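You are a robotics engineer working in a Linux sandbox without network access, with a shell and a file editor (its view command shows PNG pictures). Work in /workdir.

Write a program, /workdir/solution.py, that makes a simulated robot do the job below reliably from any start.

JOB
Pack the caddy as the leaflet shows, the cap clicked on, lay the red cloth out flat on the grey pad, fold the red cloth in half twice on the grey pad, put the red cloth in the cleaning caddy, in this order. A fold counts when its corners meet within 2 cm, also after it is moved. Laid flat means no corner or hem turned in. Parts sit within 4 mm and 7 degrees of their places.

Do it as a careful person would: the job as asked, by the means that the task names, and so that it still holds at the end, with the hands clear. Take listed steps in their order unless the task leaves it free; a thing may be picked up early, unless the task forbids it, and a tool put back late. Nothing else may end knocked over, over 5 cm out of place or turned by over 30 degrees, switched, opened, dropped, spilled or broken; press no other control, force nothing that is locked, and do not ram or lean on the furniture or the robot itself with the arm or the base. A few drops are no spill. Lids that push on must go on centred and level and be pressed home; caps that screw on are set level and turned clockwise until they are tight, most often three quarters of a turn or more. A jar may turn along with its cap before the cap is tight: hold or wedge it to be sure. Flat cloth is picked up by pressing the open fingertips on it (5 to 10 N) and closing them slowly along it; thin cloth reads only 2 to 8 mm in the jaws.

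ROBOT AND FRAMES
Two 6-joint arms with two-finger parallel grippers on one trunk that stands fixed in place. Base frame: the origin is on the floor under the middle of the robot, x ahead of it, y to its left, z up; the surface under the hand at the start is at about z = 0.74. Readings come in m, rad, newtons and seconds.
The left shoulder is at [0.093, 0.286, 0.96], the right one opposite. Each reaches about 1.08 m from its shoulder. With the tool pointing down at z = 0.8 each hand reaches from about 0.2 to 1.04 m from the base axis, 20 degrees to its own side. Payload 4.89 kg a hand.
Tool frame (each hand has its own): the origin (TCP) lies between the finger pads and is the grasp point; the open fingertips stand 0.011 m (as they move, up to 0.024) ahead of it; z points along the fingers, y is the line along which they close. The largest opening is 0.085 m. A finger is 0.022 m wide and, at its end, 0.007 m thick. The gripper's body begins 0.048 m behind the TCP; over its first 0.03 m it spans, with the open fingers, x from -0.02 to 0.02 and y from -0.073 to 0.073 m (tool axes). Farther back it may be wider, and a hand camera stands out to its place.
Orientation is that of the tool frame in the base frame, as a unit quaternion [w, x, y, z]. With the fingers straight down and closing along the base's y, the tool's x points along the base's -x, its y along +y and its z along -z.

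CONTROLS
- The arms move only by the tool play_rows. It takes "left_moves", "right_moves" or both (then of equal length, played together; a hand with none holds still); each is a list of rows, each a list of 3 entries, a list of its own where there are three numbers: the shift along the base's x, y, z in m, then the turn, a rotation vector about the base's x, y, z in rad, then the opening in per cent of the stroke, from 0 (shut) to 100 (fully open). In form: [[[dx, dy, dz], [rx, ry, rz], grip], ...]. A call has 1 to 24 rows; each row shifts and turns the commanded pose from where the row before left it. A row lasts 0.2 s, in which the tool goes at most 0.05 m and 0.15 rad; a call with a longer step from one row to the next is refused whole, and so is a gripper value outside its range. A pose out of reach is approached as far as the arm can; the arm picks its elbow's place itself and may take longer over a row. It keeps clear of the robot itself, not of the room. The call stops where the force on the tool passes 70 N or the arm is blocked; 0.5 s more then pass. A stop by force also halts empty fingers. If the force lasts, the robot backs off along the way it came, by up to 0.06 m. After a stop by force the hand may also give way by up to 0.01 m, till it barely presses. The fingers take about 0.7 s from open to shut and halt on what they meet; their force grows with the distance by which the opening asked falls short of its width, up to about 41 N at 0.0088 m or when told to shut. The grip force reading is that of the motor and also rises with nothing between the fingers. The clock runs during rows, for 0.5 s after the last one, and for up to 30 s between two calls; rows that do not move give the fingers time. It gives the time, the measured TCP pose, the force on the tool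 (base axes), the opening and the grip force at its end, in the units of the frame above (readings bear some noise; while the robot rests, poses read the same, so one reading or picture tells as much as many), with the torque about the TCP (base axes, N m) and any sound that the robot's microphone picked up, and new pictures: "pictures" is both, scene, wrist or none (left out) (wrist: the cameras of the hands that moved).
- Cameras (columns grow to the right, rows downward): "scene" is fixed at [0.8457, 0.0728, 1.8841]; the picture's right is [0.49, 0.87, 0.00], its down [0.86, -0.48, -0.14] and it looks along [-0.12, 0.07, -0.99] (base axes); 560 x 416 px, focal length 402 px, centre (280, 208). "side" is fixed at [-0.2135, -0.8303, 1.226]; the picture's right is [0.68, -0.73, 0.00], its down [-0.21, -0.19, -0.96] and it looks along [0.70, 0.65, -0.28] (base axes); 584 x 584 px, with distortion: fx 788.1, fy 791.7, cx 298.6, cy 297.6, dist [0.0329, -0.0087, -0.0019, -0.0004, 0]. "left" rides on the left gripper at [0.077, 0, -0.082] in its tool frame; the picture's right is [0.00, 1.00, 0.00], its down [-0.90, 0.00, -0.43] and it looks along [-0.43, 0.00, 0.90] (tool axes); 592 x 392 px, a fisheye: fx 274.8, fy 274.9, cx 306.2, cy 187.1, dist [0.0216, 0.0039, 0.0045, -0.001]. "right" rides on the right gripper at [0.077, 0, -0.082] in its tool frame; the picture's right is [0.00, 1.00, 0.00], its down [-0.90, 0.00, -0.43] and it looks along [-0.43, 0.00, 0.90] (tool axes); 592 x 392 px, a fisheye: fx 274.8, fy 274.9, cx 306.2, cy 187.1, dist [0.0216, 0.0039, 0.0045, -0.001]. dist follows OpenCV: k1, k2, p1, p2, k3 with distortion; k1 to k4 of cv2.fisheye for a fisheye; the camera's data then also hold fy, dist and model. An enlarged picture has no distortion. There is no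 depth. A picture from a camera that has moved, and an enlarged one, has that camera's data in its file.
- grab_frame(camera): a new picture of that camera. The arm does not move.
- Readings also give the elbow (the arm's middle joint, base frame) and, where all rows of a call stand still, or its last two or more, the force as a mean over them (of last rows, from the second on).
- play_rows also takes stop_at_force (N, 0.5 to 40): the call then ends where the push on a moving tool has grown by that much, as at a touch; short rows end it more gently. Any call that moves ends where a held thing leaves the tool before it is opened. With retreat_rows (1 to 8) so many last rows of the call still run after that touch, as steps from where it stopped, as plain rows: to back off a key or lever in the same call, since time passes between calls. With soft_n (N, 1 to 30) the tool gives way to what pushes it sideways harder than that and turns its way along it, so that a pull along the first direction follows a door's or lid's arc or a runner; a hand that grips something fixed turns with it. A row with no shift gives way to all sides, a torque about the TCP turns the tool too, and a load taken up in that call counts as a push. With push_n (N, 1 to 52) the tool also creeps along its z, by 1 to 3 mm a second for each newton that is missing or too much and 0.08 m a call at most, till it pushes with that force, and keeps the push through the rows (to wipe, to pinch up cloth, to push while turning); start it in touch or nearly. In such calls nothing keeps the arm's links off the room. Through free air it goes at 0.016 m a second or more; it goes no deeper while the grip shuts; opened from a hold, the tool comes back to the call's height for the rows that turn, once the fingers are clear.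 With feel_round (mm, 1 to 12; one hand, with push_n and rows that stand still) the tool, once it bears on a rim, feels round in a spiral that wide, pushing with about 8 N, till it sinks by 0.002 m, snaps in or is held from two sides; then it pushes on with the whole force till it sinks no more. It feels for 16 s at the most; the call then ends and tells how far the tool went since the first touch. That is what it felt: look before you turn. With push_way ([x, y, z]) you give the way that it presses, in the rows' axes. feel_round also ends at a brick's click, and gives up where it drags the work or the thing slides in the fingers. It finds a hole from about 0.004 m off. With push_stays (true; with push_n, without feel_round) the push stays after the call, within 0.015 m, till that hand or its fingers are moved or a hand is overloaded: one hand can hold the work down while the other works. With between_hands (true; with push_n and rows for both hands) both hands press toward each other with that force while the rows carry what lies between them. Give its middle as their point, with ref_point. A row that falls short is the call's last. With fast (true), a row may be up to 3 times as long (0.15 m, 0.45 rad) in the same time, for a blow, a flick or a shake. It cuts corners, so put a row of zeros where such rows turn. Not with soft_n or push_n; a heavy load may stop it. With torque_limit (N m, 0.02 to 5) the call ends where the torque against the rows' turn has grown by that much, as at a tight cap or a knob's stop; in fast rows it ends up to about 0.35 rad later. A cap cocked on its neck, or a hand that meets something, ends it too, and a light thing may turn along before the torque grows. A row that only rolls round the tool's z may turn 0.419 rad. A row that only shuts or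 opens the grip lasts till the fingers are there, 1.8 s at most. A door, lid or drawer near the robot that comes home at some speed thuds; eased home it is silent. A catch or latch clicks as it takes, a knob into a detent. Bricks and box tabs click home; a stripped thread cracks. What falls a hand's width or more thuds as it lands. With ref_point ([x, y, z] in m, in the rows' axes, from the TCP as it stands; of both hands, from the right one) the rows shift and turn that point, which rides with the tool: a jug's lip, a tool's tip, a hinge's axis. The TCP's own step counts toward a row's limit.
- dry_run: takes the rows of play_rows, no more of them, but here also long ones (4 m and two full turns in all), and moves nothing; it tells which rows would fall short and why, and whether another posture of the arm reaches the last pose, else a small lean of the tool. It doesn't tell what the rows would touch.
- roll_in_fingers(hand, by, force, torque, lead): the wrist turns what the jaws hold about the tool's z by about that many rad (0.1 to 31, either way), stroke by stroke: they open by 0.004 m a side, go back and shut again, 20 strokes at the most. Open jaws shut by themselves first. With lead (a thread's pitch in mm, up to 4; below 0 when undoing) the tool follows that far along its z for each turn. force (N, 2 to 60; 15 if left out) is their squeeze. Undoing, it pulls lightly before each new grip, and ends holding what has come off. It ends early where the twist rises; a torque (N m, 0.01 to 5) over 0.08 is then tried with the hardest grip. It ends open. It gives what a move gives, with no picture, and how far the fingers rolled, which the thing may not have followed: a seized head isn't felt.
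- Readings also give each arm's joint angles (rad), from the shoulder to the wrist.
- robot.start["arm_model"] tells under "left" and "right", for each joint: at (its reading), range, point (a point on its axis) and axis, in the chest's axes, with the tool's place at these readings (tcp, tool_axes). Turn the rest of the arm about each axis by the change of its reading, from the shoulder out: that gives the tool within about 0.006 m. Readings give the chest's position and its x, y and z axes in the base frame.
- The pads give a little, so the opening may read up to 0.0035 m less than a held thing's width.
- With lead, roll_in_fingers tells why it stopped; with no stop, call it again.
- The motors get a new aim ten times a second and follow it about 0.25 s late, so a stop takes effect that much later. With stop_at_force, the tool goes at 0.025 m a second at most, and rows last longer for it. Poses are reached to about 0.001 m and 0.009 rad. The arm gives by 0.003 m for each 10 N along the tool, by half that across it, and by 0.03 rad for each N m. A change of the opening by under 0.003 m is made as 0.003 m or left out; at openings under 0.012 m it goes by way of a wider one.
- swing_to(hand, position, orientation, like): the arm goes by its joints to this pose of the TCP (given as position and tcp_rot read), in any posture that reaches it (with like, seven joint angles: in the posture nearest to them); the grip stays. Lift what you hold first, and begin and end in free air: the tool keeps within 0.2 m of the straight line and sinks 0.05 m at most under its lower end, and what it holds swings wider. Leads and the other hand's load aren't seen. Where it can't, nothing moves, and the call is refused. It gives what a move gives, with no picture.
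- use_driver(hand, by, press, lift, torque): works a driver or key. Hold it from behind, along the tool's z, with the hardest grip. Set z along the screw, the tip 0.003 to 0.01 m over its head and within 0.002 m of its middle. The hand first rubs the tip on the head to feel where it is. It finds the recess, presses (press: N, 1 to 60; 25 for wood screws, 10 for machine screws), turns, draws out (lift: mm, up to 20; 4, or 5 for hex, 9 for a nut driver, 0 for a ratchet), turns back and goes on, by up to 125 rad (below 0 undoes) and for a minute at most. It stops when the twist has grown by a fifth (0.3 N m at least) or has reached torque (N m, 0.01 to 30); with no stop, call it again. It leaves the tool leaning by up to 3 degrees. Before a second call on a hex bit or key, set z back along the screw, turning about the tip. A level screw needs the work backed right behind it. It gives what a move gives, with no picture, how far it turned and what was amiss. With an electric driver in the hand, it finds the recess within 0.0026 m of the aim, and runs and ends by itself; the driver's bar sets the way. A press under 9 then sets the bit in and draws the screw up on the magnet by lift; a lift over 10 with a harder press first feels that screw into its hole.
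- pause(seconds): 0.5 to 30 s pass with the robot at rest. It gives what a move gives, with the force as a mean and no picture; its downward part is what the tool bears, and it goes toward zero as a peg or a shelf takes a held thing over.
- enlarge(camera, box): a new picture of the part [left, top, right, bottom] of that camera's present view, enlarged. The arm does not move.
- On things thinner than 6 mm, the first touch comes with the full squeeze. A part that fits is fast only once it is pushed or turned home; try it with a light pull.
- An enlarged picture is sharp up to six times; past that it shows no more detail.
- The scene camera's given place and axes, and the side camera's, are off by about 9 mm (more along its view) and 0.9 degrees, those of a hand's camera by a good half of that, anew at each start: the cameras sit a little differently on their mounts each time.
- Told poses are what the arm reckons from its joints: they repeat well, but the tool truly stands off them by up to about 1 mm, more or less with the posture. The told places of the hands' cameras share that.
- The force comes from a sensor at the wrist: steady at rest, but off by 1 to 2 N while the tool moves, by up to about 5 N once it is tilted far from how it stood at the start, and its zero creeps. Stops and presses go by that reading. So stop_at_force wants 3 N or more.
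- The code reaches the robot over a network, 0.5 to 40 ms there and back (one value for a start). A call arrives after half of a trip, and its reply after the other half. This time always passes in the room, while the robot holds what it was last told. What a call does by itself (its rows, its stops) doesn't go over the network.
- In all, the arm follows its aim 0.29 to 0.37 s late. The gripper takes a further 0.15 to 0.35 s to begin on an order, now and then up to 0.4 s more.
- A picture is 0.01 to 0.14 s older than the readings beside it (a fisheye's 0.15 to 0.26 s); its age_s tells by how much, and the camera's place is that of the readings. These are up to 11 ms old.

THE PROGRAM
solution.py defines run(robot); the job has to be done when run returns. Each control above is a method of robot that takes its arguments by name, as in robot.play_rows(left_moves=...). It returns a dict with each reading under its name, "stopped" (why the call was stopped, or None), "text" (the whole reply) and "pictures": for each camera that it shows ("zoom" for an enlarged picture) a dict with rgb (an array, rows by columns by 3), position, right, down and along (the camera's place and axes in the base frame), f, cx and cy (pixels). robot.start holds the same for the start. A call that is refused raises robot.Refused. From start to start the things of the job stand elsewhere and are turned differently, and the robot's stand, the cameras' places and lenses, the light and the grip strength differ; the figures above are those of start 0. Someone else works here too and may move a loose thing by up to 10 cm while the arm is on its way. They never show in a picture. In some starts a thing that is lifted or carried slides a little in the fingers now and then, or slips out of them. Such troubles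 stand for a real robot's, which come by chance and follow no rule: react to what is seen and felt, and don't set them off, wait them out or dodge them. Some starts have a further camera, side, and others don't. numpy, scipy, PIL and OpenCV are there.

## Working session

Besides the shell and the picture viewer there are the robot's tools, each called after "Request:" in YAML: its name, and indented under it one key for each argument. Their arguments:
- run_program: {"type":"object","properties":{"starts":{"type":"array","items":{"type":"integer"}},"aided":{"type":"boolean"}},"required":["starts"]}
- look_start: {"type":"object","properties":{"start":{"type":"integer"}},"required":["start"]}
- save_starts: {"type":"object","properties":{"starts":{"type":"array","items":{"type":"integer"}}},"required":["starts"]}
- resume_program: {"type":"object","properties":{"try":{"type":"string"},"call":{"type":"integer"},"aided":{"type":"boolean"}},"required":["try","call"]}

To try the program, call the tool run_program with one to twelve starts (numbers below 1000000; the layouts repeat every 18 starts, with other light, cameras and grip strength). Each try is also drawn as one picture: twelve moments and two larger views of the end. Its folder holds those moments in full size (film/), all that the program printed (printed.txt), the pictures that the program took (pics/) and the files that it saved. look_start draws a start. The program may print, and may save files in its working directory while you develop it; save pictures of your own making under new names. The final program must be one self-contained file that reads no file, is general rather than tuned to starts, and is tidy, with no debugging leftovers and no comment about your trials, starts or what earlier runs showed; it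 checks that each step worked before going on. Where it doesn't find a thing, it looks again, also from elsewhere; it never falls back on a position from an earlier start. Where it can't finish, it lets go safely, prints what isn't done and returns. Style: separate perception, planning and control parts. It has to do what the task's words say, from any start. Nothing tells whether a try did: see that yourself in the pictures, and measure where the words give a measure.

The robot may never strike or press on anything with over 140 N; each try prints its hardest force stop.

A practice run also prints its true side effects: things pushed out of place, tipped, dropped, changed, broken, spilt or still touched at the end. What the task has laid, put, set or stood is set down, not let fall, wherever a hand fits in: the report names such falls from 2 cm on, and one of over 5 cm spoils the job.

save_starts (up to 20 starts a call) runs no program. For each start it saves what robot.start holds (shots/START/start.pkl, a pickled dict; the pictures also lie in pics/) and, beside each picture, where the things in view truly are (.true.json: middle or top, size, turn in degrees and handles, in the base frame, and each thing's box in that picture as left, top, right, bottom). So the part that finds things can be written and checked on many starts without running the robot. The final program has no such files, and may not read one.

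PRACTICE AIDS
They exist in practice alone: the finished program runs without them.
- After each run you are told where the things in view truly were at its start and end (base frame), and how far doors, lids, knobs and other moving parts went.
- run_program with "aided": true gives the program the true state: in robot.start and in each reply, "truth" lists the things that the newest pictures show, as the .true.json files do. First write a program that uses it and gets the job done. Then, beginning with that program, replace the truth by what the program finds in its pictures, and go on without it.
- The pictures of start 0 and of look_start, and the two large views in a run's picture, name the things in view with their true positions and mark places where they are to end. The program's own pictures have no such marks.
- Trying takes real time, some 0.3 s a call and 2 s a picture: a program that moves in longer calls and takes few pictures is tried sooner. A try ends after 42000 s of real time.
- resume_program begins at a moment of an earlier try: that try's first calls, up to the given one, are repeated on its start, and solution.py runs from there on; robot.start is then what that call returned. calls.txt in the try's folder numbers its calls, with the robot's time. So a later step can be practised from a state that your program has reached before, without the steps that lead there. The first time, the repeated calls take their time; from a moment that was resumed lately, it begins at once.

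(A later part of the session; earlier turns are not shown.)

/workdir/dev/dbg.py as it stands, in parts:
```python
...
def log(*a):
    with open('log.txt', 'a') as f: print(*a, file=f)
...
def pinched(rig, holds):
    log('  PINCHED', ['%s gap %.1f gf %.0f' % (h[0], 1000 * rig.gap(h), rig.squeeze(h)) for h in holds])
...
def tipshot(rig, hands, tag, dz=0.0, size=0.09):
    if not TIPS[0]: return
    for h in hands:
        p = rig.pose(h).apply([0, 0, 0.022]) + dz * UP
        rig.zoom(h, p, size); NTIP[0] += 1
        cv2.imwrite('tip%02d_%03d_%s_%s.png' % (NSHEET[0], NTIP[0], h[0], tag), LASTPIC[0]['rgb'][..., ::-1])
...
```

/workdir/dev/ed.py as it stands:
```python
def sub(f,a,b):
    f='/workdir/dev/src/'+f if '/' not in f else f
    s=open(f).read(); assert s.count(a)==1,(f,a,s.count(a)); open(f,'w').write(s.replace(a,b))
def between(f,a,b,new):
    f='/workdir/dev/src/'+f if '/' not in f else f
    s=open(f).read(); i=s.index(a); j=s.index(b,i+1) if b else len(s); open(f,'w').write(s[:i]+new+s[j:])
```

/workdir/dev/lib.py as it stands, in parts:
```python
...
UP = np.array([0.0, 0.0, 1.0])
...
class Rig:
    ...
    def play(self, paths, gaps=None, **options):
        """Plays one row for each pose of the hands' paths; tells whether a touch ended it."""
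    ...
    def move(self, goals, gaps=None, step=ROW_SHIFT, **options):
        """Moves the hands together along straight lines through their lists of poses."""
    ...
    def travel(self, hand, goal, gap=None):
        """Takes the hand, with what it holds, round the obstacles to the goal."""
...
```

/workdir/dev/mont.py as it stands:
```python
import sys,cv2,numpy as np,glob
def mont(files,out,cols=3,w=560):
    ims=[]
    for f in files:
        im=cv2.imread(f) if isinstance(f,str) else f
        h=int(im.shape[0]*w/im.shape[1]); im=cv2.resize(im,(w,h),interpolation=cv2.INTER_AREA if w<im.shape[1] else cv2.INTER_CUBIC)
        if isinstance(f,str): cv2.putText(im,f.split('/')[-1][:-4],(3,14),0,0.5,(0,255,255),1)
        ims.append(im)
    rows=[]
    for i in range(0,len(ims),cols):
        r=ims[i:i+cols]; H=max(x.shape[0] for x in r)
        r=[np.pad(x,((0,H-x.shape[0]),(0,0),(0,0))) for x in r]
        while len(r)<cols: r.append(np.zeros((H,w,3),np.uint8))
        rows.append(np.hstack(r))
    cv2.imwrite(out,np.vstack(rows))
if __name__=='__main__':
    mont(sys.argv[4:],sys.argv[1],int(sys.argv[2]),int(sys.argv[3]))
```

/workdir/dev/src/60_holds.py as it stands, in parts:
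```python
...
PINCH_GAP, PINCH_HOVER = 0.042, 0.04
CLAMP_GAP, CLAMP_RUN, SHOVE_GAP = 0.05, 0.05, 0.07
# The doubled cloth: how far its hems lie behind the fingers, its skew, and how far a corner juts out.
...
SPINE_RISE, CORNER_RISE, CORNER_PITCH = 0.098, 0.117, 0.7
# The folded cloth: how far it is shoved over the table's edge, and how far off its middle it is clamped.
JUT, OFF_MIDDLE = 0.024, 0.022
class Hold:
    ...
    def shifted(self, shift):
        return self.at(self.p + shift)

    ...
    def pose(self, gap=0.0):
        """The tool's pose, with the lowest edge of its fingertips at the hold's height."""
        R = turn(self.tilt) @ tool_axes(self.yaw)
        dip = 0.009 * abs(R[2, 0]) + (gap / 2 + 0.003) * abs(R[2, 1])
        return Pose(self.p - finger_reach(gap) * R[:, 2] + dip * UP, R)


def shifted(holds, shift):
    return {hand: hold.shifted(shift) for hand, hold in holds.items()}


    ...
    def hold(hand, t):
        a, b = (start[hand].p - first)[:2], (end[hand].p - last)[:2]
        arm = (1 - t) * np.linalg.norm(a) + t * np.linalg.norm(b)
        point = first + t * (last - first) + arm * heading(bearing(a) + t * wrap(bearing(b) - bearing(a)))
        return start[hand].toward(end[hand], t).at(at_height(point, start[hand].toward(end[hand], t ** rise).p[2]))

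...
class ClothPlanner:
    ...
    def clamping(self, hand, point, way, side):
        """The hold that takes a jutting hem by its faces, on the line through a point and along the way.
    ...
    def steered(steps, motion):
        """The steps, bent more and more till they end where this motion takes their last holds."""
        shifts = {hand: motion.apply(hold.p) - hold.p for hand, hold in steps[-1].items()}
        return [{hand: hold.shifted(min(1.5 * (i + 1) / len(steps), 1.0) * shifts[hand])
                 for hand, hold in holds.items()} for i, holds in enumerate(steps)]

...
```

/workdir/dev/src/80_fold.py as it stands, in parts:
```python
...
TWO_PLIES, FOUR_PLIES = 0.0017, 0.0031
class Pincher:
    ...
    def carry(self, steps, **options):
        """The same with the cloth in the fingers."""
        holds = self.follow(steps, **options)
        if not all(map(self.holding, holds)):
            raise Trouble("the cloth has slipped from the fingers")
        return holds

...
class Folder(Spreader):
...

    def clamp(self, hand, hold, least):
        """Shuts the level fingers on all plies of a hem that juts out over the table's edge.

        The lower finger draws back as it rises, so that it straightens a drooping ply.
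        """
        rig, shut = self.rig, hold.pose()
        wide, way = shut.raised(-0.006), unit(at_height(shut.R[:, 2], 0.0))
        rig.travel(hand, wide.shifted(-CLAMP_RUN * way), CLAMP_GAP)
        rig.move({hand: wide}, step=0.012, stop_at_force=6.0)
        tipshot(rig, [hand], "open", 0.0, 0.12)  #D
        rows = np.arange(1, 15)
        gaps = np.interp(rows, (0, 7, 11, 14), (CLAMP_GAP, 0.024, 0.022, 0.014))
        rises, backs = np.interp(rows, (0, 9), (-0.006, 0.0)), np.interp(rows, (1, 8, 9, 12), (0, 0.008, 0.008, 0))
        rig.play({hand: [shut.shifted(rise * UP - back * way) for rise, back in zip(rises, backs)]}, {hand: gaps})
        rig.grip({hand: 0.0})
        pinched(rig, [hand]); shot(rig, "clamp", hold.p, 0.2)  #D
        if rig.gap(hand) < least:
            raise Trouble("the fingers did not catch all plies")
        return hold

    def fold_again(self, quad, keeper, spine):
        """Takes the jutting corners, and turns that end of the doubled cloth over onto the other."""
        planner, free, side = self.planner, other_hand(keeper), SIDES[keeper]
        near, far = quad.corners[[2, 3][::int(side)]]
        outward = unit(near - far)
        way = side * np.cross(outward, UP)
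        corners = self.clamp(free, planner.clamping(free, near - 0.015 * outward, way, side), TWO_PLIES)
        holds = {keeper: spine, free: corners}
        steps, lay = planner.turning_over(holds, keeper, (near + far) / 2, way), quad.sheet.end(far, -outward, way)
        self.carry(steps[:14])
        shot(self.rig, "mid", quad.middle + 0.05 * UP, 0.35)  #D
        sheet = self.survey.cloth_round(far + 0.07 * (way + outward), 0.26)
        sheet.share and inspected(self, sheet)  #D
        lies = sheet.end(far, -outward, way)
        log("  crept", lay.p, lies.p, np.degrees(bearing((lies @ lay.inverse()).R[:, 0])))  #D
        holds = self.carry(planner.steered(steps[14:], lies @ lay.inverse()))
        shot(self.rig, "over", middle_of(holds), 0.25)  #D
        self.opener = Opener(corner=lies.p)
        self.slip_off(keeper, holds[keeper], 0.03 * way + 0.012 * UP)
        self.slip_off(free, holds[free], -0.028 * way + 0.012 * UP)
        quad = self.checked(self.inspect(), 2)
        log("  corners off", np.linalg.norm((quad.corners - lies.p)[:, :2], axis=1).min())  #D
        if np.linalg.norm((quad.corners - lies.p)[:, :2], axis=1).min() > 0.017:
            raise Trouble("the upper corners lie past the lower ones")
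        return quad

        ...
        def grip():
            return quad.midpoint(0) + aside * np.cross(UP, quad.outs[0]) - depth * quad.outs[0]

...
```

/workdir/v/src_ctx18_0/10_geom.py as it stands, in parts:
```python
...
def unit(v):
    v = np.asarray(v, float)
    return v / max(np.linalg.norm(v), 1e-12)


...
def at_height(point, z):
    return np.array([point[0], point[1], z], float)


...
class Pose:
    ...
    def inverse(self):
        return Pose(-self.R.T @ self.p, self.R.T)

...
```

View /workdir/v/a.png

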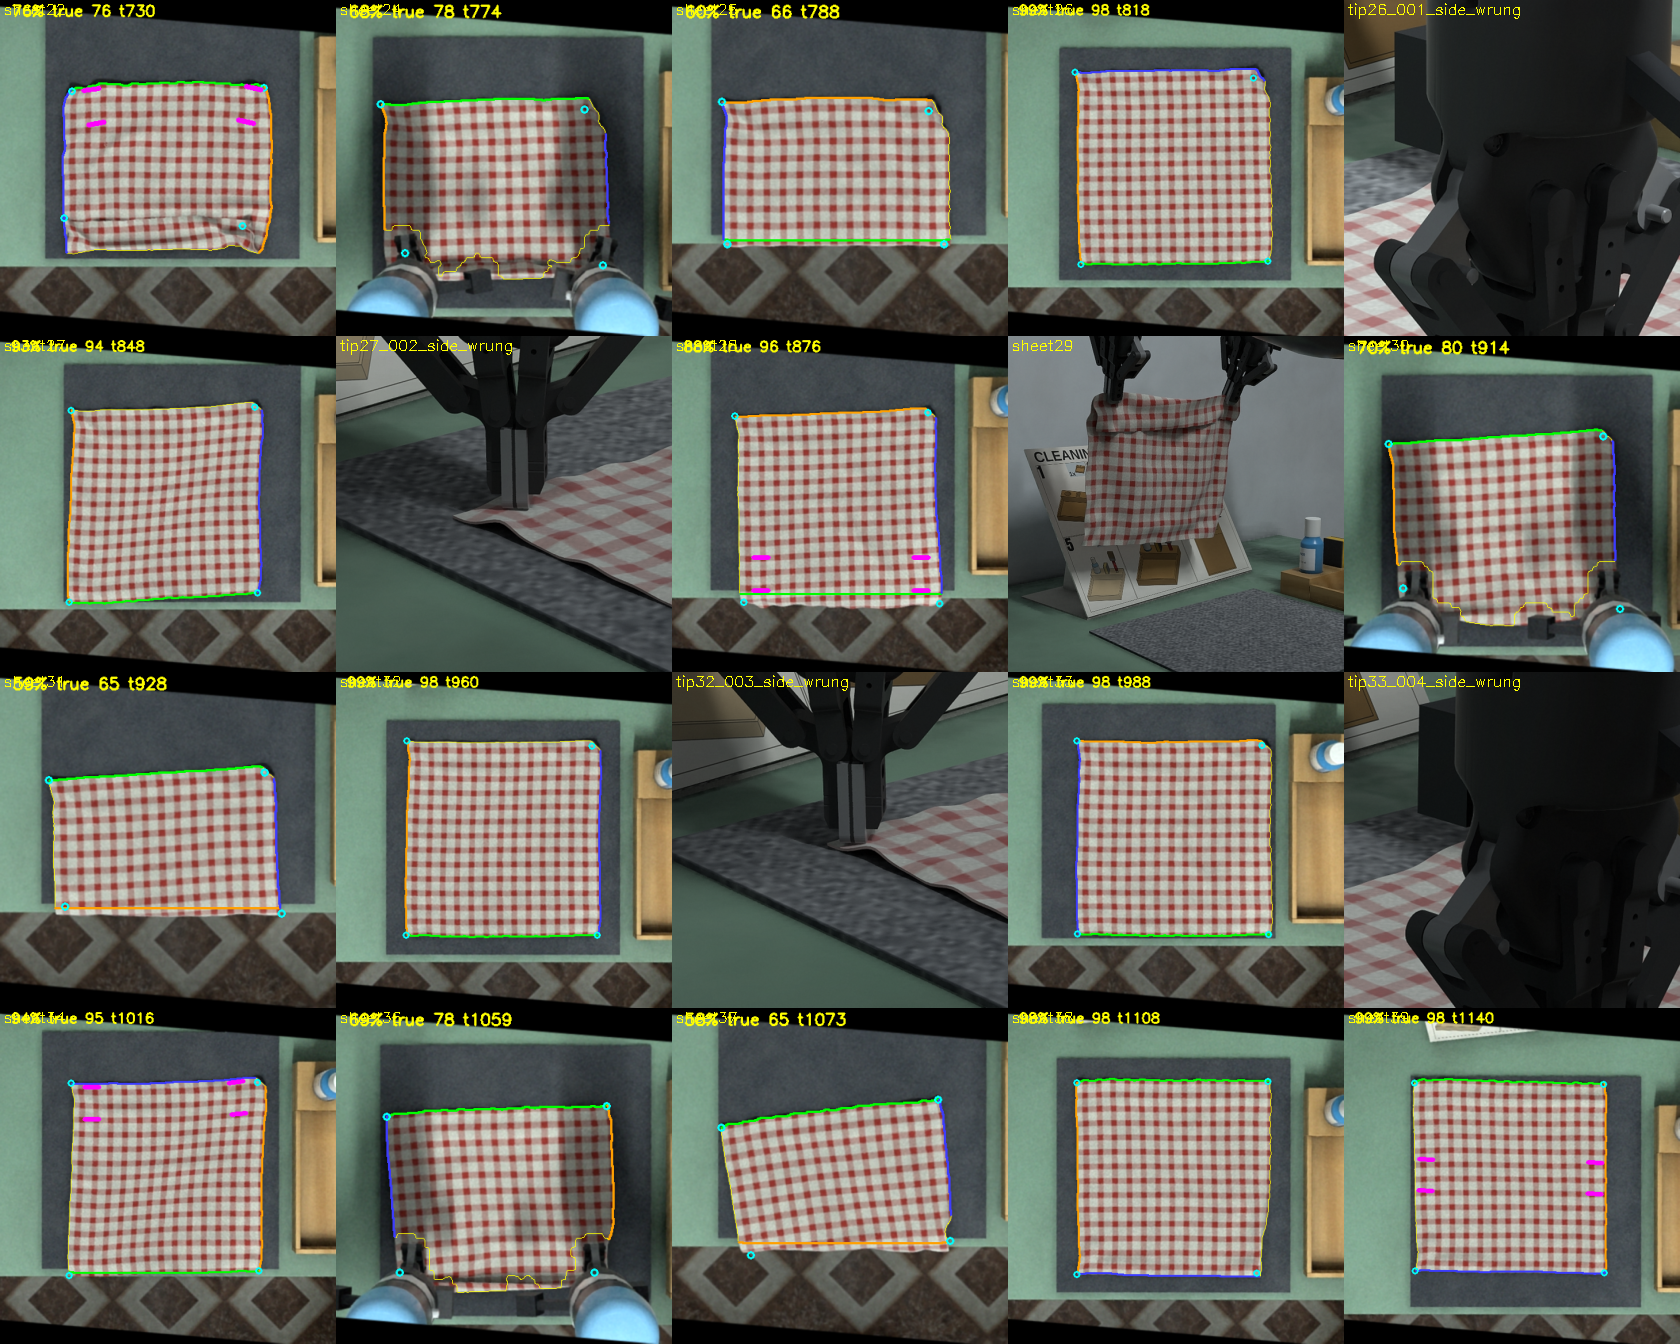

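```bash
cd /workdir/dev; cat > t3.py <<'E'
import glob,re,sys,numpy as np
np.set_printoptions(linewidth=200)
def C(l): return np.array(eval(re.search(r'\[\[.*?\]\]',l).group(0)),float)
for fn in sorted(sum((glob.glob('/workdir/runs/%s_*/log.txt'%r) for r in sys.argv[1:]),[])):
    L=[l for l in open(fn) if not l.startswith('    t')]
    for i,l in enumerate(L):
        if not l.startswith('CHECKPOINT flat'): continue
        flat=C([x for x in L[:i] if x.startswith('SHEET')][-1])
        rest=[]
        for x in L[i+1:]:
            if x.startswith('CHECKPOINT flat'): break
            rest.append(x)
        g=lambda tag,n=0: ([x for x in rest if x.startswith(tag)][n:]+[None])[0]
        d,c,f2,st=g('  SHOT down'),g('  SHOT clamp'),g('  SHOT over'),g('  SHOT stowed')
        if not c: continue
        D,Cc=C(d),C(c); j=np.argsort(D[:,0])[:2]; s=np.argsort(D[:,0])[2:]
        l4=j[np.argmax(flat[j,0])]; l3=j[np.argmin(flat[j,0])]; l1=s[np.argmax(flat[s,0])]; l2=s[np.argmin(flat[s,0])]
        edge=0.59 if flat[:,0].mean()<805 else 0.64
        out='%s flatz %s | down L4 %s L3 %s | clamp L4-L3 %s gaps %s'%(fn[14:-8],(flat[[l1,l2,l3,l4],2]-744).astype(int),(D[l4]-[edge*1000,0,744])[[0,2]].astype(int),(D[l3]-[edge*1000,0,744])[[0,2]].astype(int),(Cc[l4]-Cc[l3]).astype(int),re.findall(r'gap ([\d.]+)',c))
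        k=[n for n,x in enumerate(rest) if x.startswith('FOLD 2')]
        if k:
            F=C([x for x in rest[:k[0]] if x.startswith('SHEET')][-1]); out+=' | f2 L4 %s L3 %s'%((F[l4]-F[l2]).astype(int),(F[l3]-F[l2]).astype(int))
        if st:
            F=C(st); out+=' | end 2d %.0f 3d %.0f'%(max(np.linalg.norm((a-b)[:2]) for a in F for b in F),max(np.linalg.norm((a-b)) for a in F for b in F))
        print(out)
E
python3 t3.py 047 048
```

```text
047_start39 flatz [1 1 1 1] | down L4 [-28 -10] L3 [-25  -8] | clamp L4-L3 [-2 -8 -1] gaps ['2.4', '2.4'] | f2 L4 [6 2 1] L3 [ 4 -6  2] | end 2d 16 3d 16
047_start40 flatz [1 1 5 2] | down L4 [-27 -13] L3 [-24  -8] | clamp L4-L3 [-3 11 -1] gaps ['2.3', '2.3'] | f2 L4 [4 0 4] L3 [ 0 11  4]
047_start41 flatz [1 3 4 1] | down L4 [-26 -11] L3 [-29 -10] | clamp L4-L3 [ 3  0 -1] gaps ['2.3', '2.3'] | f2 L4 [6 2 3] L3 [4 4 1] | end 2d 12 3d 13
047_start42 flatz [4 2 7 1] | down L4 [-25 -14] L3 [-26  -7] | clamp L4-L3 [-1  2 -1] gaps ['2.4', '2.4'] | f2 L4 [4 3 3] L3 [ 2 -5  1] | end 2d 18 3d 18
047_start42 flatz [20  1  1  1] | down L4 [-26 -18] L3 [-14  -8] | clamp L4-L3 [-14 -13  -1] gaps ['2.4', '2.9'] | f2 L4 [ 8 10  3] L3 [ 12 -10  13]
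047_start43 flatz [1 2 2 1] | down L4 [-21 -18] L3 [-25 -13] | clamp L4-L3 [ 3  6 -1] gaps ['2.9', '2.3'] | f2 L4 [8 2 3] L3 [1 6 1]
047_start43 flatz [1 3 2 1] | down L4 [-26 -11] L3 [-27  -8] | clamp L4-L3 [ 0  4 -1] gaps ['2.9', '2.3'] | f2 L4 [ 9 -8  3] L3 [4 2 1] | end 2d 33 3d 34
047_start46 flatz [ 5  1  6 10] | down L4 [-17 -22] L3 [-27  -4] | clamp L4-L3 [ 5 -4  0] gaps ['2.9', '2.9'] | f2 L4 [ 8  1 13] L3 [ 7 -1  5]
047_start46 flatz [1 1 7 1] | down L4 [-26  -2] L3 [-26  -2] | clamp L4-L3 [ 0 -5 -1] gaps ['2.9', '2.9'] | f2 L4 [4 1 6] L3 [ 7 -3  4]
047_start47 flatz [ 1 10  3  4] | down L4 [-26 -19] L3 [-25  -8] | clamp L4-L3 [-4  6 -1] gaps ['2.8', '2.4'] | f2 L4 [ 1 -2  2] L3 [-2  7  0]
047_start48 flatz [ 1 17  7  4] | down L4 [-20 -24] L3 [-22 -13] | clamp L4-L3 [-3  0 -1] gaps ['2.9', '2.3'] | f2 L4 [7 8 9] L3 [7 9 0] | end 2d 18 3d 20
047_start51 flatz [1 1 7 8] | down L4 [-14 -27] L3 [-25 -12] | clamp L4-L3 [18  4 -2] gaps ['3.2', '2.4'] | f2 L4 [ 12 -16  13] L3 [ 2 -2  1]
047_start53 flatz [7 1 1 1] | down L4 [-20 -20] L3 [-22 -19] | clamp L4-L3 [ 2  1 -1] gaps ['2.4', '2.4'] | f2 L4 [5 1 2] L3 [4 1 0] | end 2d 11 3d 12
048_start54 flatz [ 1 10  2  2] | down L4 [-26 -12] L3 [-21  -9] | clamp L4-L3 [-3  6 -1] gaps ['2.4', '2.8'] | f2 L4 [ 2 -1  2] L3 [0 5 3] | end 2d 7 3d 12
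048_start55 flatz [2 1 1 1] | down L4 [-27 -16] L3 [-24 -13] | clamp L4-L3 [-3 -7 -1] gaps ['2.3', '2.7'] | f2 L4 [6 4 4] L3 [ 4 -4  4] | end 2d 17 3d 18
048_start56 flatz [1 9 3 1] | down L4 [-23 -20] L3 [-24  -9] | clamp L4-L3 [-2 -3 -1] gaps ['2.5', '2.5'] | f2 L4 [5 7 0] L3 [ 7  5 -2] | end 2d 19 3d 20
048_start57 flatz [2 1 9 1] | down L4 [-28 -10] L3 [-28   0] | clamp L4-L3 [-1  2 -1] gaps ['2.3', '2.7'] | f2 L4 [3 2 4] L3 [2 2 2] | end 2d 7 3d 10
048_start58 flatz [ 8  1  1 12] | down L4 [-12 -27] L3 [-24 -11] | clamp L4-L3 [15 -7 -2] gaps ['2.3', '2.9'] | f2 L4 [15 15 21] L3 [ 5  2 12] | end 2d 29 3d 36
048_start59 flatz [ 7  2  5 12] | down L4 [-21 -19] L3 [-26  -4] | clamp L4-L3 [ 4 -1 -1] gaps ['2.4', '2.8'] | f2 L4 [ 5 -2 13] L3 [ 3 -2  3] | end 2d 9 3d 16
048_start61 flatz [ 1  6 13  1] | down L4 [-25  -8] L3 [-28  -4] | clamp L4-L3 [ 1 -2 -1] gaps ['2.5', '2.5'] | f2 L4 [3 2 3] L3 [ 4 -2  1] | end 2d 11 3d 13
048_start62 flatz [ 3  1  1 28] | down L4 [ -8 -28] L3 [-22 -17] | clamp L4-L3 [19  7 -1] gaps ['3.2', '2.9'] | f2 L4 [ 12 -18  16] L3 [ 2 -3  1] | end 2d 27 3d 35
048_start64 flatz [3 1 1 1] | down L4 [-20 -19] L3 [-22 -17] | clamp L4-L3 [ 2 -1 -1] gaps ['2.6', '2.6'] | f2 L4 [ 5 -1  1] L3 [2 7 2] | end 2d 19 3d 19
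048_start66 flatz [5 6 6 1] | down L4 [-21 -13] L3 [-18  -3] | clamp L4-L3 [-4  4  0] gaps ['2.3', '2.3'] | f2 L4 [ 2 -5 -1] L3 [  6 -10  -4] | end 2d 16 3d 16
048_start68 flatz [1 1 5 6] | down L4 [-21 -19] L3 [-26 -11] | clamp L4-L3 [ 2 -4 -1] gaps ['2.4', '2.4'] | f2 L4 [ 3 -2  8] L3 [ 4 -4  0] | end 2d 9 3d 11
```

```bash
cd /workdir/dev; python3 mont.py ../v/a.png 6 280 $(for s in 54 55 56 57 58 59 61 62 64 66 68; do ls ../runs/048_start$s/tip*_open.png | head -1; done) $(for s in 54 55 56 57 58 59 61 62 64 66 68; do ls ../runs/048_start$s/tip*_stowed.png | head -1; done)
```

```text
(no output)
```

View /workdir/v/a.png

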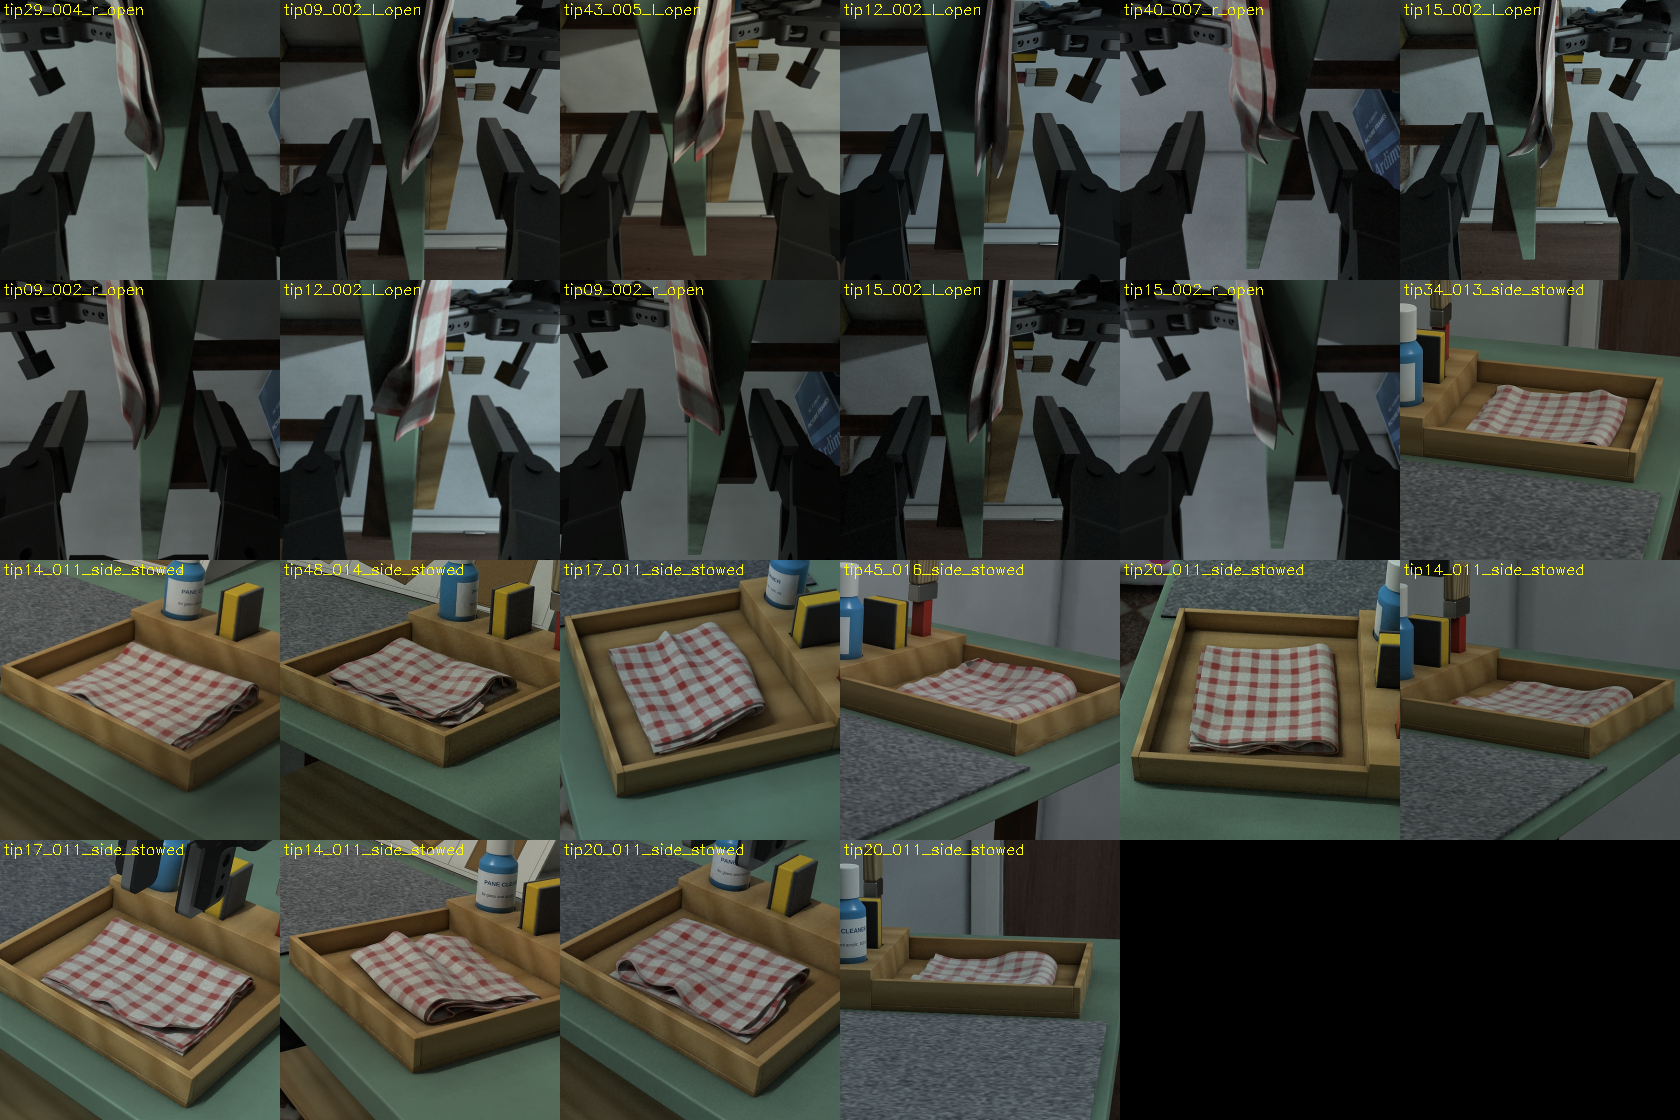

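```bash
cd /workdir/dev; python3 mont.py ../v/a.png 3 500 ../runs/048_start58/tip40_007_r_open.png ../runs/048_start62/tip12_002_l_open.png $(ls ../runs/047_start51/tip*_open.png | head -1) ../runs/048_start58/tip39_006_side_down.png ../runs/048_start58/tip40_008_side_clamp.png ../runs/048_start58/tip41_010_side_over.png; grep -n "def finger_reach" -A6 src/50_kin.py; sed -n '/^FOLD 1/,/SHOT clamp/p' ../runs/048_start58/log.txt | cut -c1-200; grep -n "" ../runs/048_start58/calls.txt | sed -n '585,600p' | cut -c1-100
```

```text
5:def finger_reach(gap):
6-    """How far the fingertips stand ahead of the TCP at this opening."""
7-    return 0.024 - 0.013 * (min(gap, STROKE) / STROKE) ** 2.4
8-
9-
10-@functools.lru_cache(maxsize=64)
11-def hand_balls(gap):
FOLD 1 pairs 01 289 12 20 23 294 30 2 02 294 13 289
CHECKPOINT fold1 t 1191.6 pics 125 real 4246
    t1193.4 1  r [0.5154 0.1173 0.7395] gap 50.4 gf 0 F [-3.4 -1.4 -2.2]  
    t1196.0 5 {'stop_at_force': 6.0} r [0.5624 0.1336 0.7385] gap 50.4 gf 0 F [-3.5 -1.2 -1.8]  
    t1210.4 14  r [0.5623 0.1331 0.745 ] gap 13.5 gf 0 F [-3.1 -1.7 -2.6]  
    t1212.3 1  r [0.5623 0.1331 0.7451] gap 2.9 gf 22 F [-3.3 -1.5 -2.6]  
  PINCHED ['r gap 2.9 gf 22']
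  SHOT clamp 0.5 [[650, -133, 745], [580, 141, 743], [565, 148, 745], [651, -133, 747]] 0.763 ['l gap 2.3 gf 22', 'r gap 2.9 gf 22']
585:585 1150.6 s play_rows
586:586 1152.4 s play_rows
587:587 1154.2 s play_rows
588:588 1156.1 s play_rows
589:589 1157.9 s play_rows
590:590 1168.5 s play_rows
591:591 1169.8 s play_rows
592:592 1175.3 s play_rows
593:593 1180.5 s play_rows
594:594 1181.5 s pause
595:595 1181.5 s enlarge
596:596 1182.8 s play_rows
597:597 1184.5 s play_rows
598:598 1186.2 s play_rows
599:599 1190.6 s play_rows
600:600 1191.6 s pause
```

View /workdir/v/a.png

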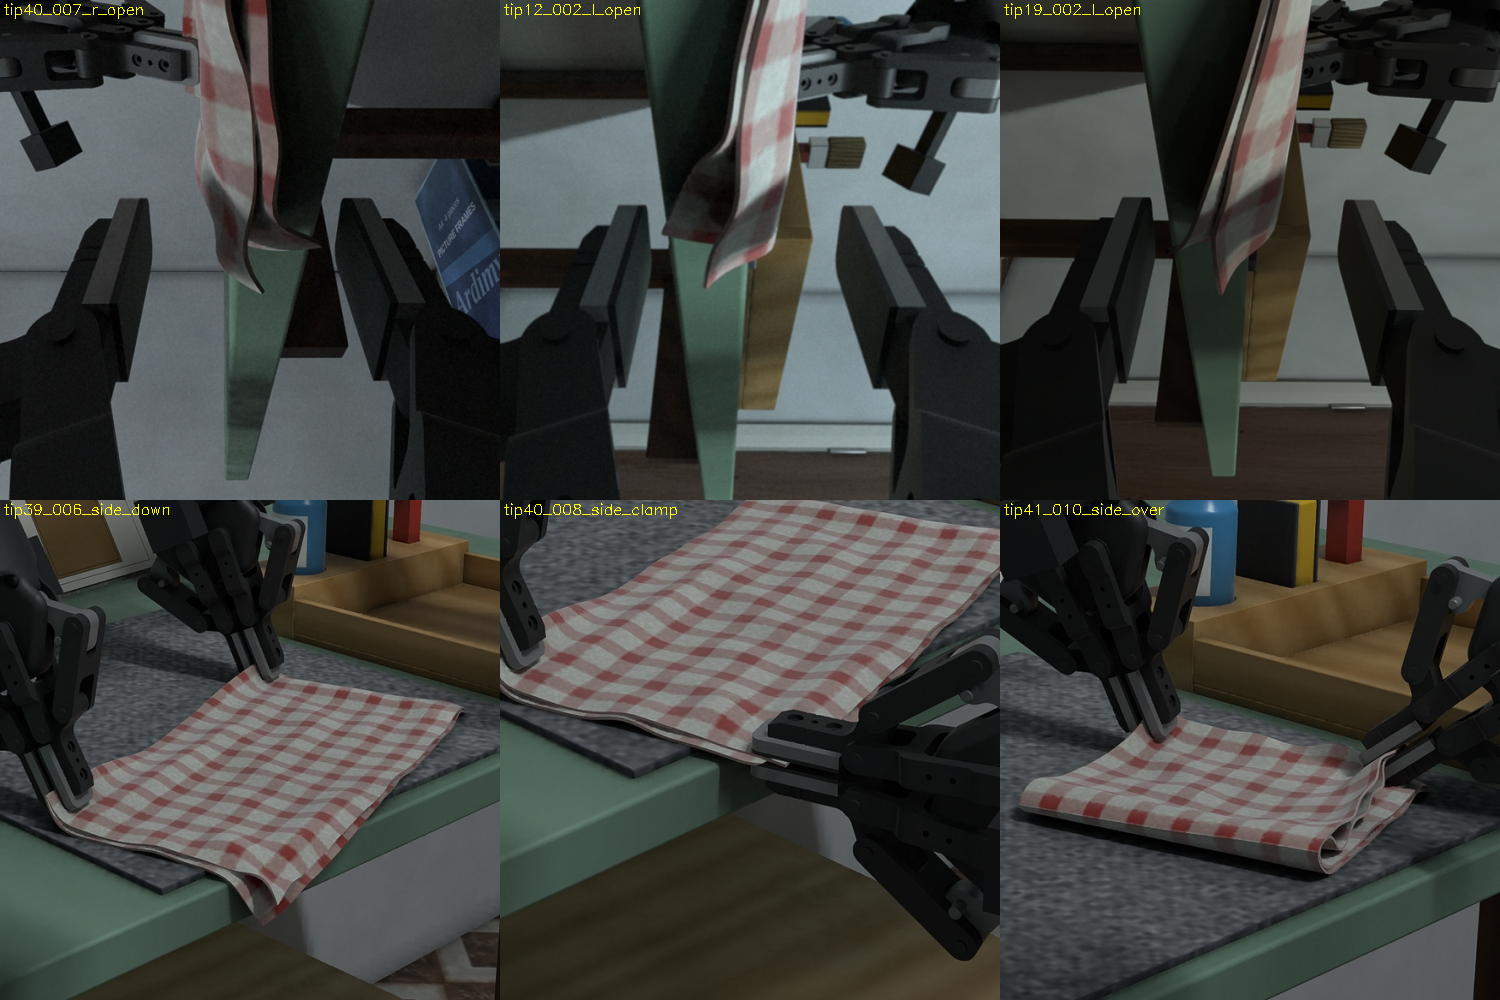

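```bash
cd /workdir/dev; cat > t4.py <<'E'
import glob,re,sys,numpy as np
np.set_printoptions(linewidth=200)
def C(l): return np.array(eval(re.search(r'\[\[.*?\]\]',l).group(0)),float)
print('offsets (out across clamped hem, out along it, up) of L1,L3,L4 from L2')
for fn in sorted(sum((glob.glob('/workdir/runs/%s_*/log.txt'%r) for r in sys.argv[1:]),[])):
    L=[l for l in open(fn) if not l.startswith('    t')]
    I=[i for i,l in enumerate(L) if l.startswith('CHECKPOINT flat')]
    if not I or not any(l.startswith('STOWED') for l in L[I[-1]:]): continue
    i=I[-1]; flat=C([x for x in L[:i] if x.startswith('SHEET')][-1]); rest=L[i:]
    g=lambda tag,n=0: [x for x in rest if x.startswith(tag)][n]
    D=C(g('  SHOT down')); j=np.argsort(D[:,0])[:2]; s=np.argsort(D[:,0])[2:]
    l4=j[np.argmax(flat[j,0])]; l3=j[np.argmin(flat[j,0])]; l1=s[np.argmax(flat[s,0])]; l2=s[np.argmin(flat[s,0])]
    side=np.sign(D[l1,1]-D[l4,1])   # open side: +1 left
    k=[n for n,x in enumerate(rest) if x.startswith('FOLD 2')][0]; F=C([x for x in rest[:k] if x.startswith('SHEET')][-1])
    def show(P,yaw):
        u=-np.array([np.cos(yaw),np.sin(yaw),0]); v=side*np.array([-np.sin(yaw),np.cos(yaw),0])
        return ' '.join('%3d,%3d,%3d'%tuple(np.round([(P[l]-P[l2])@u,(P[l]-P[l2])@v,(P[l]-P[l2])[2]])) +' |' for l in (l1,l3,l4))+' max %.0f'%max(np.linalg.norm(a-b) for a in P for b in P)
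    print(fn[14:-8],'side',side)
    print('   fold2  ',show(F,-side*0.31)); print('   shoved ',show(C(g('  SHOT shoved',-1)),0)); print('   clamp  ',show(C(g('  SHOT clamp',-1)),0))
    print('   down   ',show(C(g('  SHOT down',-1)),np.pi/2)); print('   stowed ',show(C(g('  SHOT stowed',-1)),np.pi/2))
E
python3 t4.py 047 048
```

```text
offsets (out across clamped hem, out along it, up) of L1,L3,L4 from L2
047_start39 side 1.0
   fold2     0, -6, -2 |  -6, -4,  2 |  -5,  4,  1 | max 12
   shoved    0, -6, -4 |  -4, -6,  3 |  -4,  1,  3 | max 11
   clamp     0, -6, -4 |  -4, -5,  2 |  -5,  1,  2 | max 10
   down      0, -9, -1 | -10, -2,  1 |  -9,  4,  1 | max 16
   stowed    1, -9, -4 | -10, -2,  0 | -10,  2,  0 | max 16
047_start41 side 1.0
   fold2     1,  2, -1 |  -3,  5,  1 |  -5,  4,  3 | max 7
   shoved    0,  3, -2 |  -4,  4,  2 |  -5,  1,  4 | max 8
   clamp     1,  1, -2 |  -4,  3,  6 |  -5, -1,  7 | max 11
   down      0, -2,  0 |  -5,  4,  1 | -11,  4,  3 | max 13
   stowed    0, -2, -2 |  -4,  5,  2 | -11,  3,  3 | max 13
047_start43 side -1.0
   fold2   -14,-18, -3 |  -4, -1,  1 |  -6, 10,  3 | max 30
   shoved  -10,-18,  4 |  -2, -2,  7 |  -4, 11, 10 | max 30
   clamp   -13,-17, -3 | -17, 15,  6 |  -6, 13,  7 | max 33
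   down    -11,-14, -7 | -10, 17,-15 |  -9, 12, -9 | max 32
   stowed   -9,-16, -4 | -14, 17,-12 | -10, 13, -5 | max 34
047_start48 side 1.0
   fold2     1,  8, -9 |  -4, 11,  0 |  -4, 10,  9 | max 19
   shoved   -3,  7, -7 |  -6,  9,  1 |  -2,  7,  7 | max 14
   clamp    -2,  8, -8 |  -6,  9,  2 |  -2,  4,  8 | max 16
   down      8,  6,-10 |   1, 12, -6 |  -3,  9,  2 | max 17
   stowed    5, 11,-12 |  -7, 17, -1 |  -7, 13,  4 | max 20
047_start53 side 1.0
   fold2     2,  3, -2 |  -4,  2,  0 |  -4,  2,  2 | max 7
   shoved    0,  4, -3 |  -4,  3,  4 |  -1,  1,  6 | max 10
   clamp     0,  3, -2 |  -5,  3,  4 |  -1,  0, 11 | max 13
   down      3,  3, -1 |  -8,  5,-11 | -12,  2,  7 | max 19
   stowed    1,  3, -2 |  -8,  7,  0 |  -9,  3,  5 | max 12
048_start54 side -1.0
   fold2     3, -5, -6 |  -2, -5,  3 |  -2,  2,  2 | max 11
   shoved   -1, -3, -8 |   0, -4,  7 |   1,  2,  7 | max 16
   clamp     2, -5, -3 |   0, -4,  2 |   0,  1,  2 | max 8
   down      2, -5,  0 |  -3, -3,  0 |  -3, -2,  1 | max 6
   stowed    2, -4, -6 |  -5, -4,  3 |  -5, -3,  4 | max 12
048_start55 side 1.0
   fold2     1,-10,  0 |  -5, -3,  4 |  -4,  6,  4 | max 17
   shoved    0,-10,  0 |  -1, -3,  9 |  -1,  4,  9 | max 17
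   clamp     1,-10,  1 |  -3, -2,  8 |  -2,  5,  8 | max 17
   down      1,-11, -3 |  -7, -2,  0 |  -8,  8, -1 | max 21
   stowed    1,-11,  0 |  -5, -2,  4 |  -8,  4,  4 | max 18
048_start56 side 1.0
   fold2     8,  2, -7 |  -5,  7, -2 |  -3,  8,  0 | max 15
   shoved    3,  2,-12 |  -6,  6,  2 |  -3,  7,  3 | max 17
   clamp     5,  1, -4 |  -5,  7,  1 |  -2,  5,  5 | max 13
   down      9,  2, -2 |  -5, 12, -6 |  -2, 10, -3 | max 18
   stowed    8,  1,-10 |  -8, 12, -6 |  -7, 11, -5 | max 20
048_start57 side 1.0
   fold2    -1, -1, -1 |  -1,  3,  2 |  -2,  3,  4 | max 6
   shoved   -2, -1, -1 |  -1,  3,  2 |   2,  2,  8 | max 10
   clamp    -2, -1, -2 |  -2,  3,  1 |   0, -1, 13 | max 15
   down      1, -2, -4 |   0,  4,  1 | -12,  3,  7 | max 18
   stowed   -1, -1, -1 |  -1,  6,  1 |  -6,  4,  6 | max 10
048_start58 side -1.0
   fold2     1, -1, -1 |  -5,  0, 12 | -19,-10, 21 | max 31
   shoved   -3,  0, -3 |   7,  0, 18 |  -2,-12, 32 | max 37
   clamp     2, -3,  0 |  -4,  3, 19 | -18,-11, 25 | max 33
   down     -2,  1, -2 | -15,  7, 11 | -34, -3,  6 | max 35
   stowed   -1, -4, -5 |  -8,  5, 13 | -28, -7, 18 | max 36
048_start59 side 1.0
   fold2     2,  6, -1 |  -3, -1,  3 |  -5,  0, 13 | max 17
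   shoved    1,  5, -2 |   0, -1,  7 |   3, -2, 18 | max 21
   clamp     0,  4, -6 |  -4,  0,  9 |  -3, -2, 18 | max 25
   down      1,  4, -3 |  -6,  2, -1 | -13,  3,  5 | max 16
   stowed    0,  2, -2 |  -4,  1,  1 |  -8, -1, 12 | max 16
048_start61 side -1.0
   fold2     1,  4, -2 |  -3,  3,  1 |  -3, -1,  3 | max 8
   shoved   -3,  4, -3 |  -3,  3,  4 |  -1, -4,  4 | max 11
   clamp     0,  1,-10 |  -4,  3,  1 |   0, -4,  3 | max 14
   down      9,  3,-10 |  -2,  4, -2 |  -6, -6,  2 | max 21
   stowed   -1,  5, -2 |  -4,  4,  1 |  -3, -6,  4 | max 13
048_start62 side 1.0
   fold2     2,  2, -4 |  -3, -2,  1 | -17,-13, 16 | max 31
   shoved   -5,  2, -8 |  -2, -1,  3 |  -6,-16, 25 | max 38
   clamp     0,  3,-13 |  -1, -2,  2 | -11,-19, 13 | max 36
   down     13,  1,-11 |  -1, -1,  0 | -24,-20, -6 | max 43
   stowed    1,  1, -4 |  -3,  0,  1 | -21,-15, 18 | max 35
048_start64 side -1.0
   fold2     1,  1, -3 |  -4, -6,  2 |  -4,  2,  1 | max 10
   shoved   -3,  0, -9 |  -3, -8,  5 |  -3,  2,  7 | max 16
   clamp     1, -2, -7 |  -1,-10,  3 |  -3,  5, -1 | max 16
   down      2, -2,  0 |  -5,-13,  1 |  -5,  4,  0 | max 17
   stowed    1, -1, -3 |  -4,-13,  1 |  -7,  6, -1 | max 19
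048_start66 side 1.0
   fold2     2,  5, -8 |  -9, -8, -4 |  -3, -4, -1 | max 17
   shoved   -2,  5, -8 |  -9, -8,  4 |  -4, -4,  5 | max 19
   clamp     0,  3,-16 |  -7,-10, -4 |  -3,  0,  1 | max 19
   down     16,  2,-10 |   2,-10, -4 |  -2,  0, -1 | max 20
   stowed    1,  4, -8 |  -8, -9, -5 |  -9,  4, -3 | max 16
048_start68 side -1.0
   fold2     0,  3, -1 |  -3,  5,  0 |  -2,  3,  8 | max 9
   shoved   -1,  3, -1 |   0,  6,  7 |   4,  2, 14 | max 16
   clamp    -1,  2, -7 |  -4,  7,  3 |  -1,  2, 11 | max 18
   down      0,  4, -7 |  -5,  7, -1 | -12,  1,  5 | max 17
   stowed   -3,  5,  0 |  -5,  8,  3 |  -6,  2,  9 | max 11
```

```bash
cd /workdir/dev; cp -r src ../v/src_ctx19_0; python3 - <<'E'
from ed import *
between('80_fold.py','    def clamp(self','        rig.grip({hand: 0.0})\n        pinched(rig, [hand])','''    def clamp(self, hand, hold, least, aside=0.0):
        """Shuts the level fingers on all plies of a hem that juts out over the table's edge.

        The lower finger draws back as it rises, so that it straightens a drooping ply.
        Coming in this far to the left, it then runs along the edge, and so lifts a corner that hangs down.
        """
        rig, shut, comb = self.rig, hold.pose(), aside * self.room.pad.R[:, 1]
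        wide, way = shut.shifted(comb - 0.006 * UP), unit(at_height(shut.R[:, 2], 0.0))
        rig.travel(hand, wide.shifted(-CLAMP_RUN * way), CLAMP_GAP)
        rig.move({hand: wide}, step=0.012, stop_at_force=6.0)
        tipshot(rig, [hand], "open", 0.0, 0.12)  #D
        rows, stages = np.arange(1, 24), (0, 7, 10, 20, 23)
        shifts = np.array([comb - 0.006 * UP, comb - 0.008 * way, comb + 0.001 * UP, 0.004 * UP, np.zeros(3)])
        rig.play({hand: [shut.shifted([np.interp(row, stages, axis) for axis in shifts.T]) for row in rows]},
                 {hand: np.interp(rows, stages, (CLAMP_GAP, 0.024, 0.024, 0.024, 0.014))})
        tipshot(rig, [hand], "combed", 0.0, 0.12)  #D
''')
sub('80_fold.py','''        corners = self.clamp(free, planner.clamping(free, near - 0.015 * outward, way, side), TWO_PLIES)
''','''        corners = self.clamp(free, planner.clamping(free, near - 0.012 * outward, way, side), TWO_PLIES, -side * COMB)
''')
sub('60_holds.py','''CLAMP_GAP, CLAMP_RUN, SHOVE_GAP = 0.05, 0.05, 0.07''','''CLAMP_GAP, CLAMP_RUN, COMB, SHOVE_GAP = 0.05, 0.05, 0.045, 0.07''')
sub('80_fold.py','''        holds = self.carry(planner.steered(steps[14:], lies @ lay.inverse()))
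''','''        holds = self.carry(planner.steered(steps[14:], lies.shifted(LEAD @ [-way, outward]) @ lay.inverse()))
''')
sub('60_holds.py','''# The folded cloth: how far it is shoved''','''# How far the upper corners are laid past the lower hems and short of their end, as they shift on being stowed.
LEAD = np.array([0.006, 0.002])
# The folded cloth: how far it is shoved''')
E
grep -n "def shifted" -A3 src/10_geom.py; cat mk.py; cat ed.py; cat fake2.py | head -70
```

```text
61:    def shifted(self, shift):
62-        return Pose(self.p + shift, self.R)
63-
64-    def raised(self, height):
"""mk.py run cp body.py : build a resumable test"""
import sys,pickle,subprocess
d=open(f'/workdir/runs/{sys.argv[1]}/cp_{sys.argv[2]}.pkl','rb').read()
body=open(sys.argv[3]).read()
open('/tmp/body.py','w').write('CP=%r\n'%d+'''
def run(robot):
    open('cp.pkl','wb').write(CP)
    try:
        room, rig, survey = resumed(robot, 'cp.pkl'); LIMIT[0] = 1e9
        body(rig, room, survey)
    except Exception:
        log(traceback.format_exc())
'''+body)
subprocess.run(['python3','build.py','dbg.py','/tmp/body.py'])
def sub(f,a,b):
    f='/workdir/dev/src/'+f if '/' not in f else f
    s=open(f).read(); assert s.count(a)==1,(f,a,s.count(a)); open(f,'w').write(s.replace(a,b))
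def between(f,a,b,new):
    f='/workdir/dev/src/'+f if '/' not in f else f
    s=open(f).read(); i=s.index(a); j=s.index(b,i+1) if b else len(s); open(f,'w').write(s[:i]+new+s[j:])
"""dry test of folds and stow on the layouts"""
import sys
args=sys.argv[1:]; sys.argv=sys.argv[:1]
from fake import *
import math,traceback
def Q(m,a,b,yaw=0):
    q=t_cloth.Q(m,a,b,yaw); S=s.Sheet.__new__(s.Sheet); c=q.corners; S.outline=np.vstack([np.linspace(c[i],c[(i+1)%4],100) for i in range(4)]); S.depth=lambda p: np.ones(len(p)); S.share=a*b/.296**2; q.blunt=np.zeros(4); q.lacking=np.full(4,0.014); q.sheet=S; S.quad=q; S.end=lambda c,o,w: s.Pose(c,s.turn(s.UP*s.bearing(w))); q.flaw=lambda *f:None; return q
s.Quad=lambda sh:sh.quad; s.tipshot=lambda *a:0; s.inspected=lambda *a:0
for n in map(int,args):
    R,room,T=t_cloth.setup(n); r2=s.Room(); r2.pad=s.Pose(room.pad.p); r2.caddy=s.Pose(room.caddy.p); r2.packed=set(s.PARTS); r2.leaflet=room.leaflet; r2.outline=np.array([[-1,0,room.pad.p[0]-0.19]]); r2.brink=0.19
    bot=Bot(pickle.load(open(f'/workdir/shots/{n}/start.pkl','rb'))); rig=s.Rig(bot,r2); rig.move(s.PARKING); s.Survey(rig,r2).touch_brink(); r2.brink=0.19
    queue=[]
    class Sv:
        track_caddy=staticmethod(lambda b: None)
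        cloth_round=staticmethod(lambda *a: queue.pop(0).sheet)
        @staticmethod
        def cloth(): rig.park(); return queue.pop(0).sheet
    f=s.Folder(rig,r2,Sv); f.planner=s.ClothPlanner(rig.arms,r2)
    keeper=s.HANDS[int(r2.pad.p[1]<-0.02)]; sd=s.SIDES[keeper]; t0=bot.r['time_s']
    try:
        flat=Q(r2.pad.p+[0,0,.002],.296,.296)
        for c in range(4):
            try: f.smooth(flat,c)
            except s.Trouble as x: print('  smooth',c,x)
            rig.park()
        for e in range(4):
            try: f.slide(Q(r2.pad.p+[0,0,.002]-0.04*flat.outs[e],.296,.296),e)
            except s.Trouble as x: print('  slide',e,x)
            rig.park()
        t0=bot.r['time_s']
        way=s.heading(sd*s.SKEW); side=sd*np.cross(s.UP,way); corner=r2.pad.apply([-0.19-s.OVERHANG,sd*0.132,0.002])
        m=corner+0.074*way-0.148*side; half=Q(m,.148,.296,s.bearing(way))
        queue[:]=[half,half,Q(m-0.074*side,.148,.148,s.bearing(way)),Q(s.at_height([r2.pad.p[0]-0.19+0.055,m[1]-0.07*sd],0.746),.14,.148,0.02),Q(r2.caddy.apply(s.Caddy.TRAY_MIDDLE),.148,.148)]
        quad,k,spine=f.fold_once(flat)
        quad=f.fold_again(quad,k,spine)
        f.stow(quad,-sd); rig.park()
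        print(n,r2.pad.p.round(3),keeper,'ok %.0f s'%(bot.r['time_s']-t0))
    except s.Trouble as e:
        print(n,r2.pad.p.round(3),keeper,'TROUBLE',e,[(x.name,x.line[:60]) for x in traceback.extract_tb(e.__traceback__)][1:4])
```

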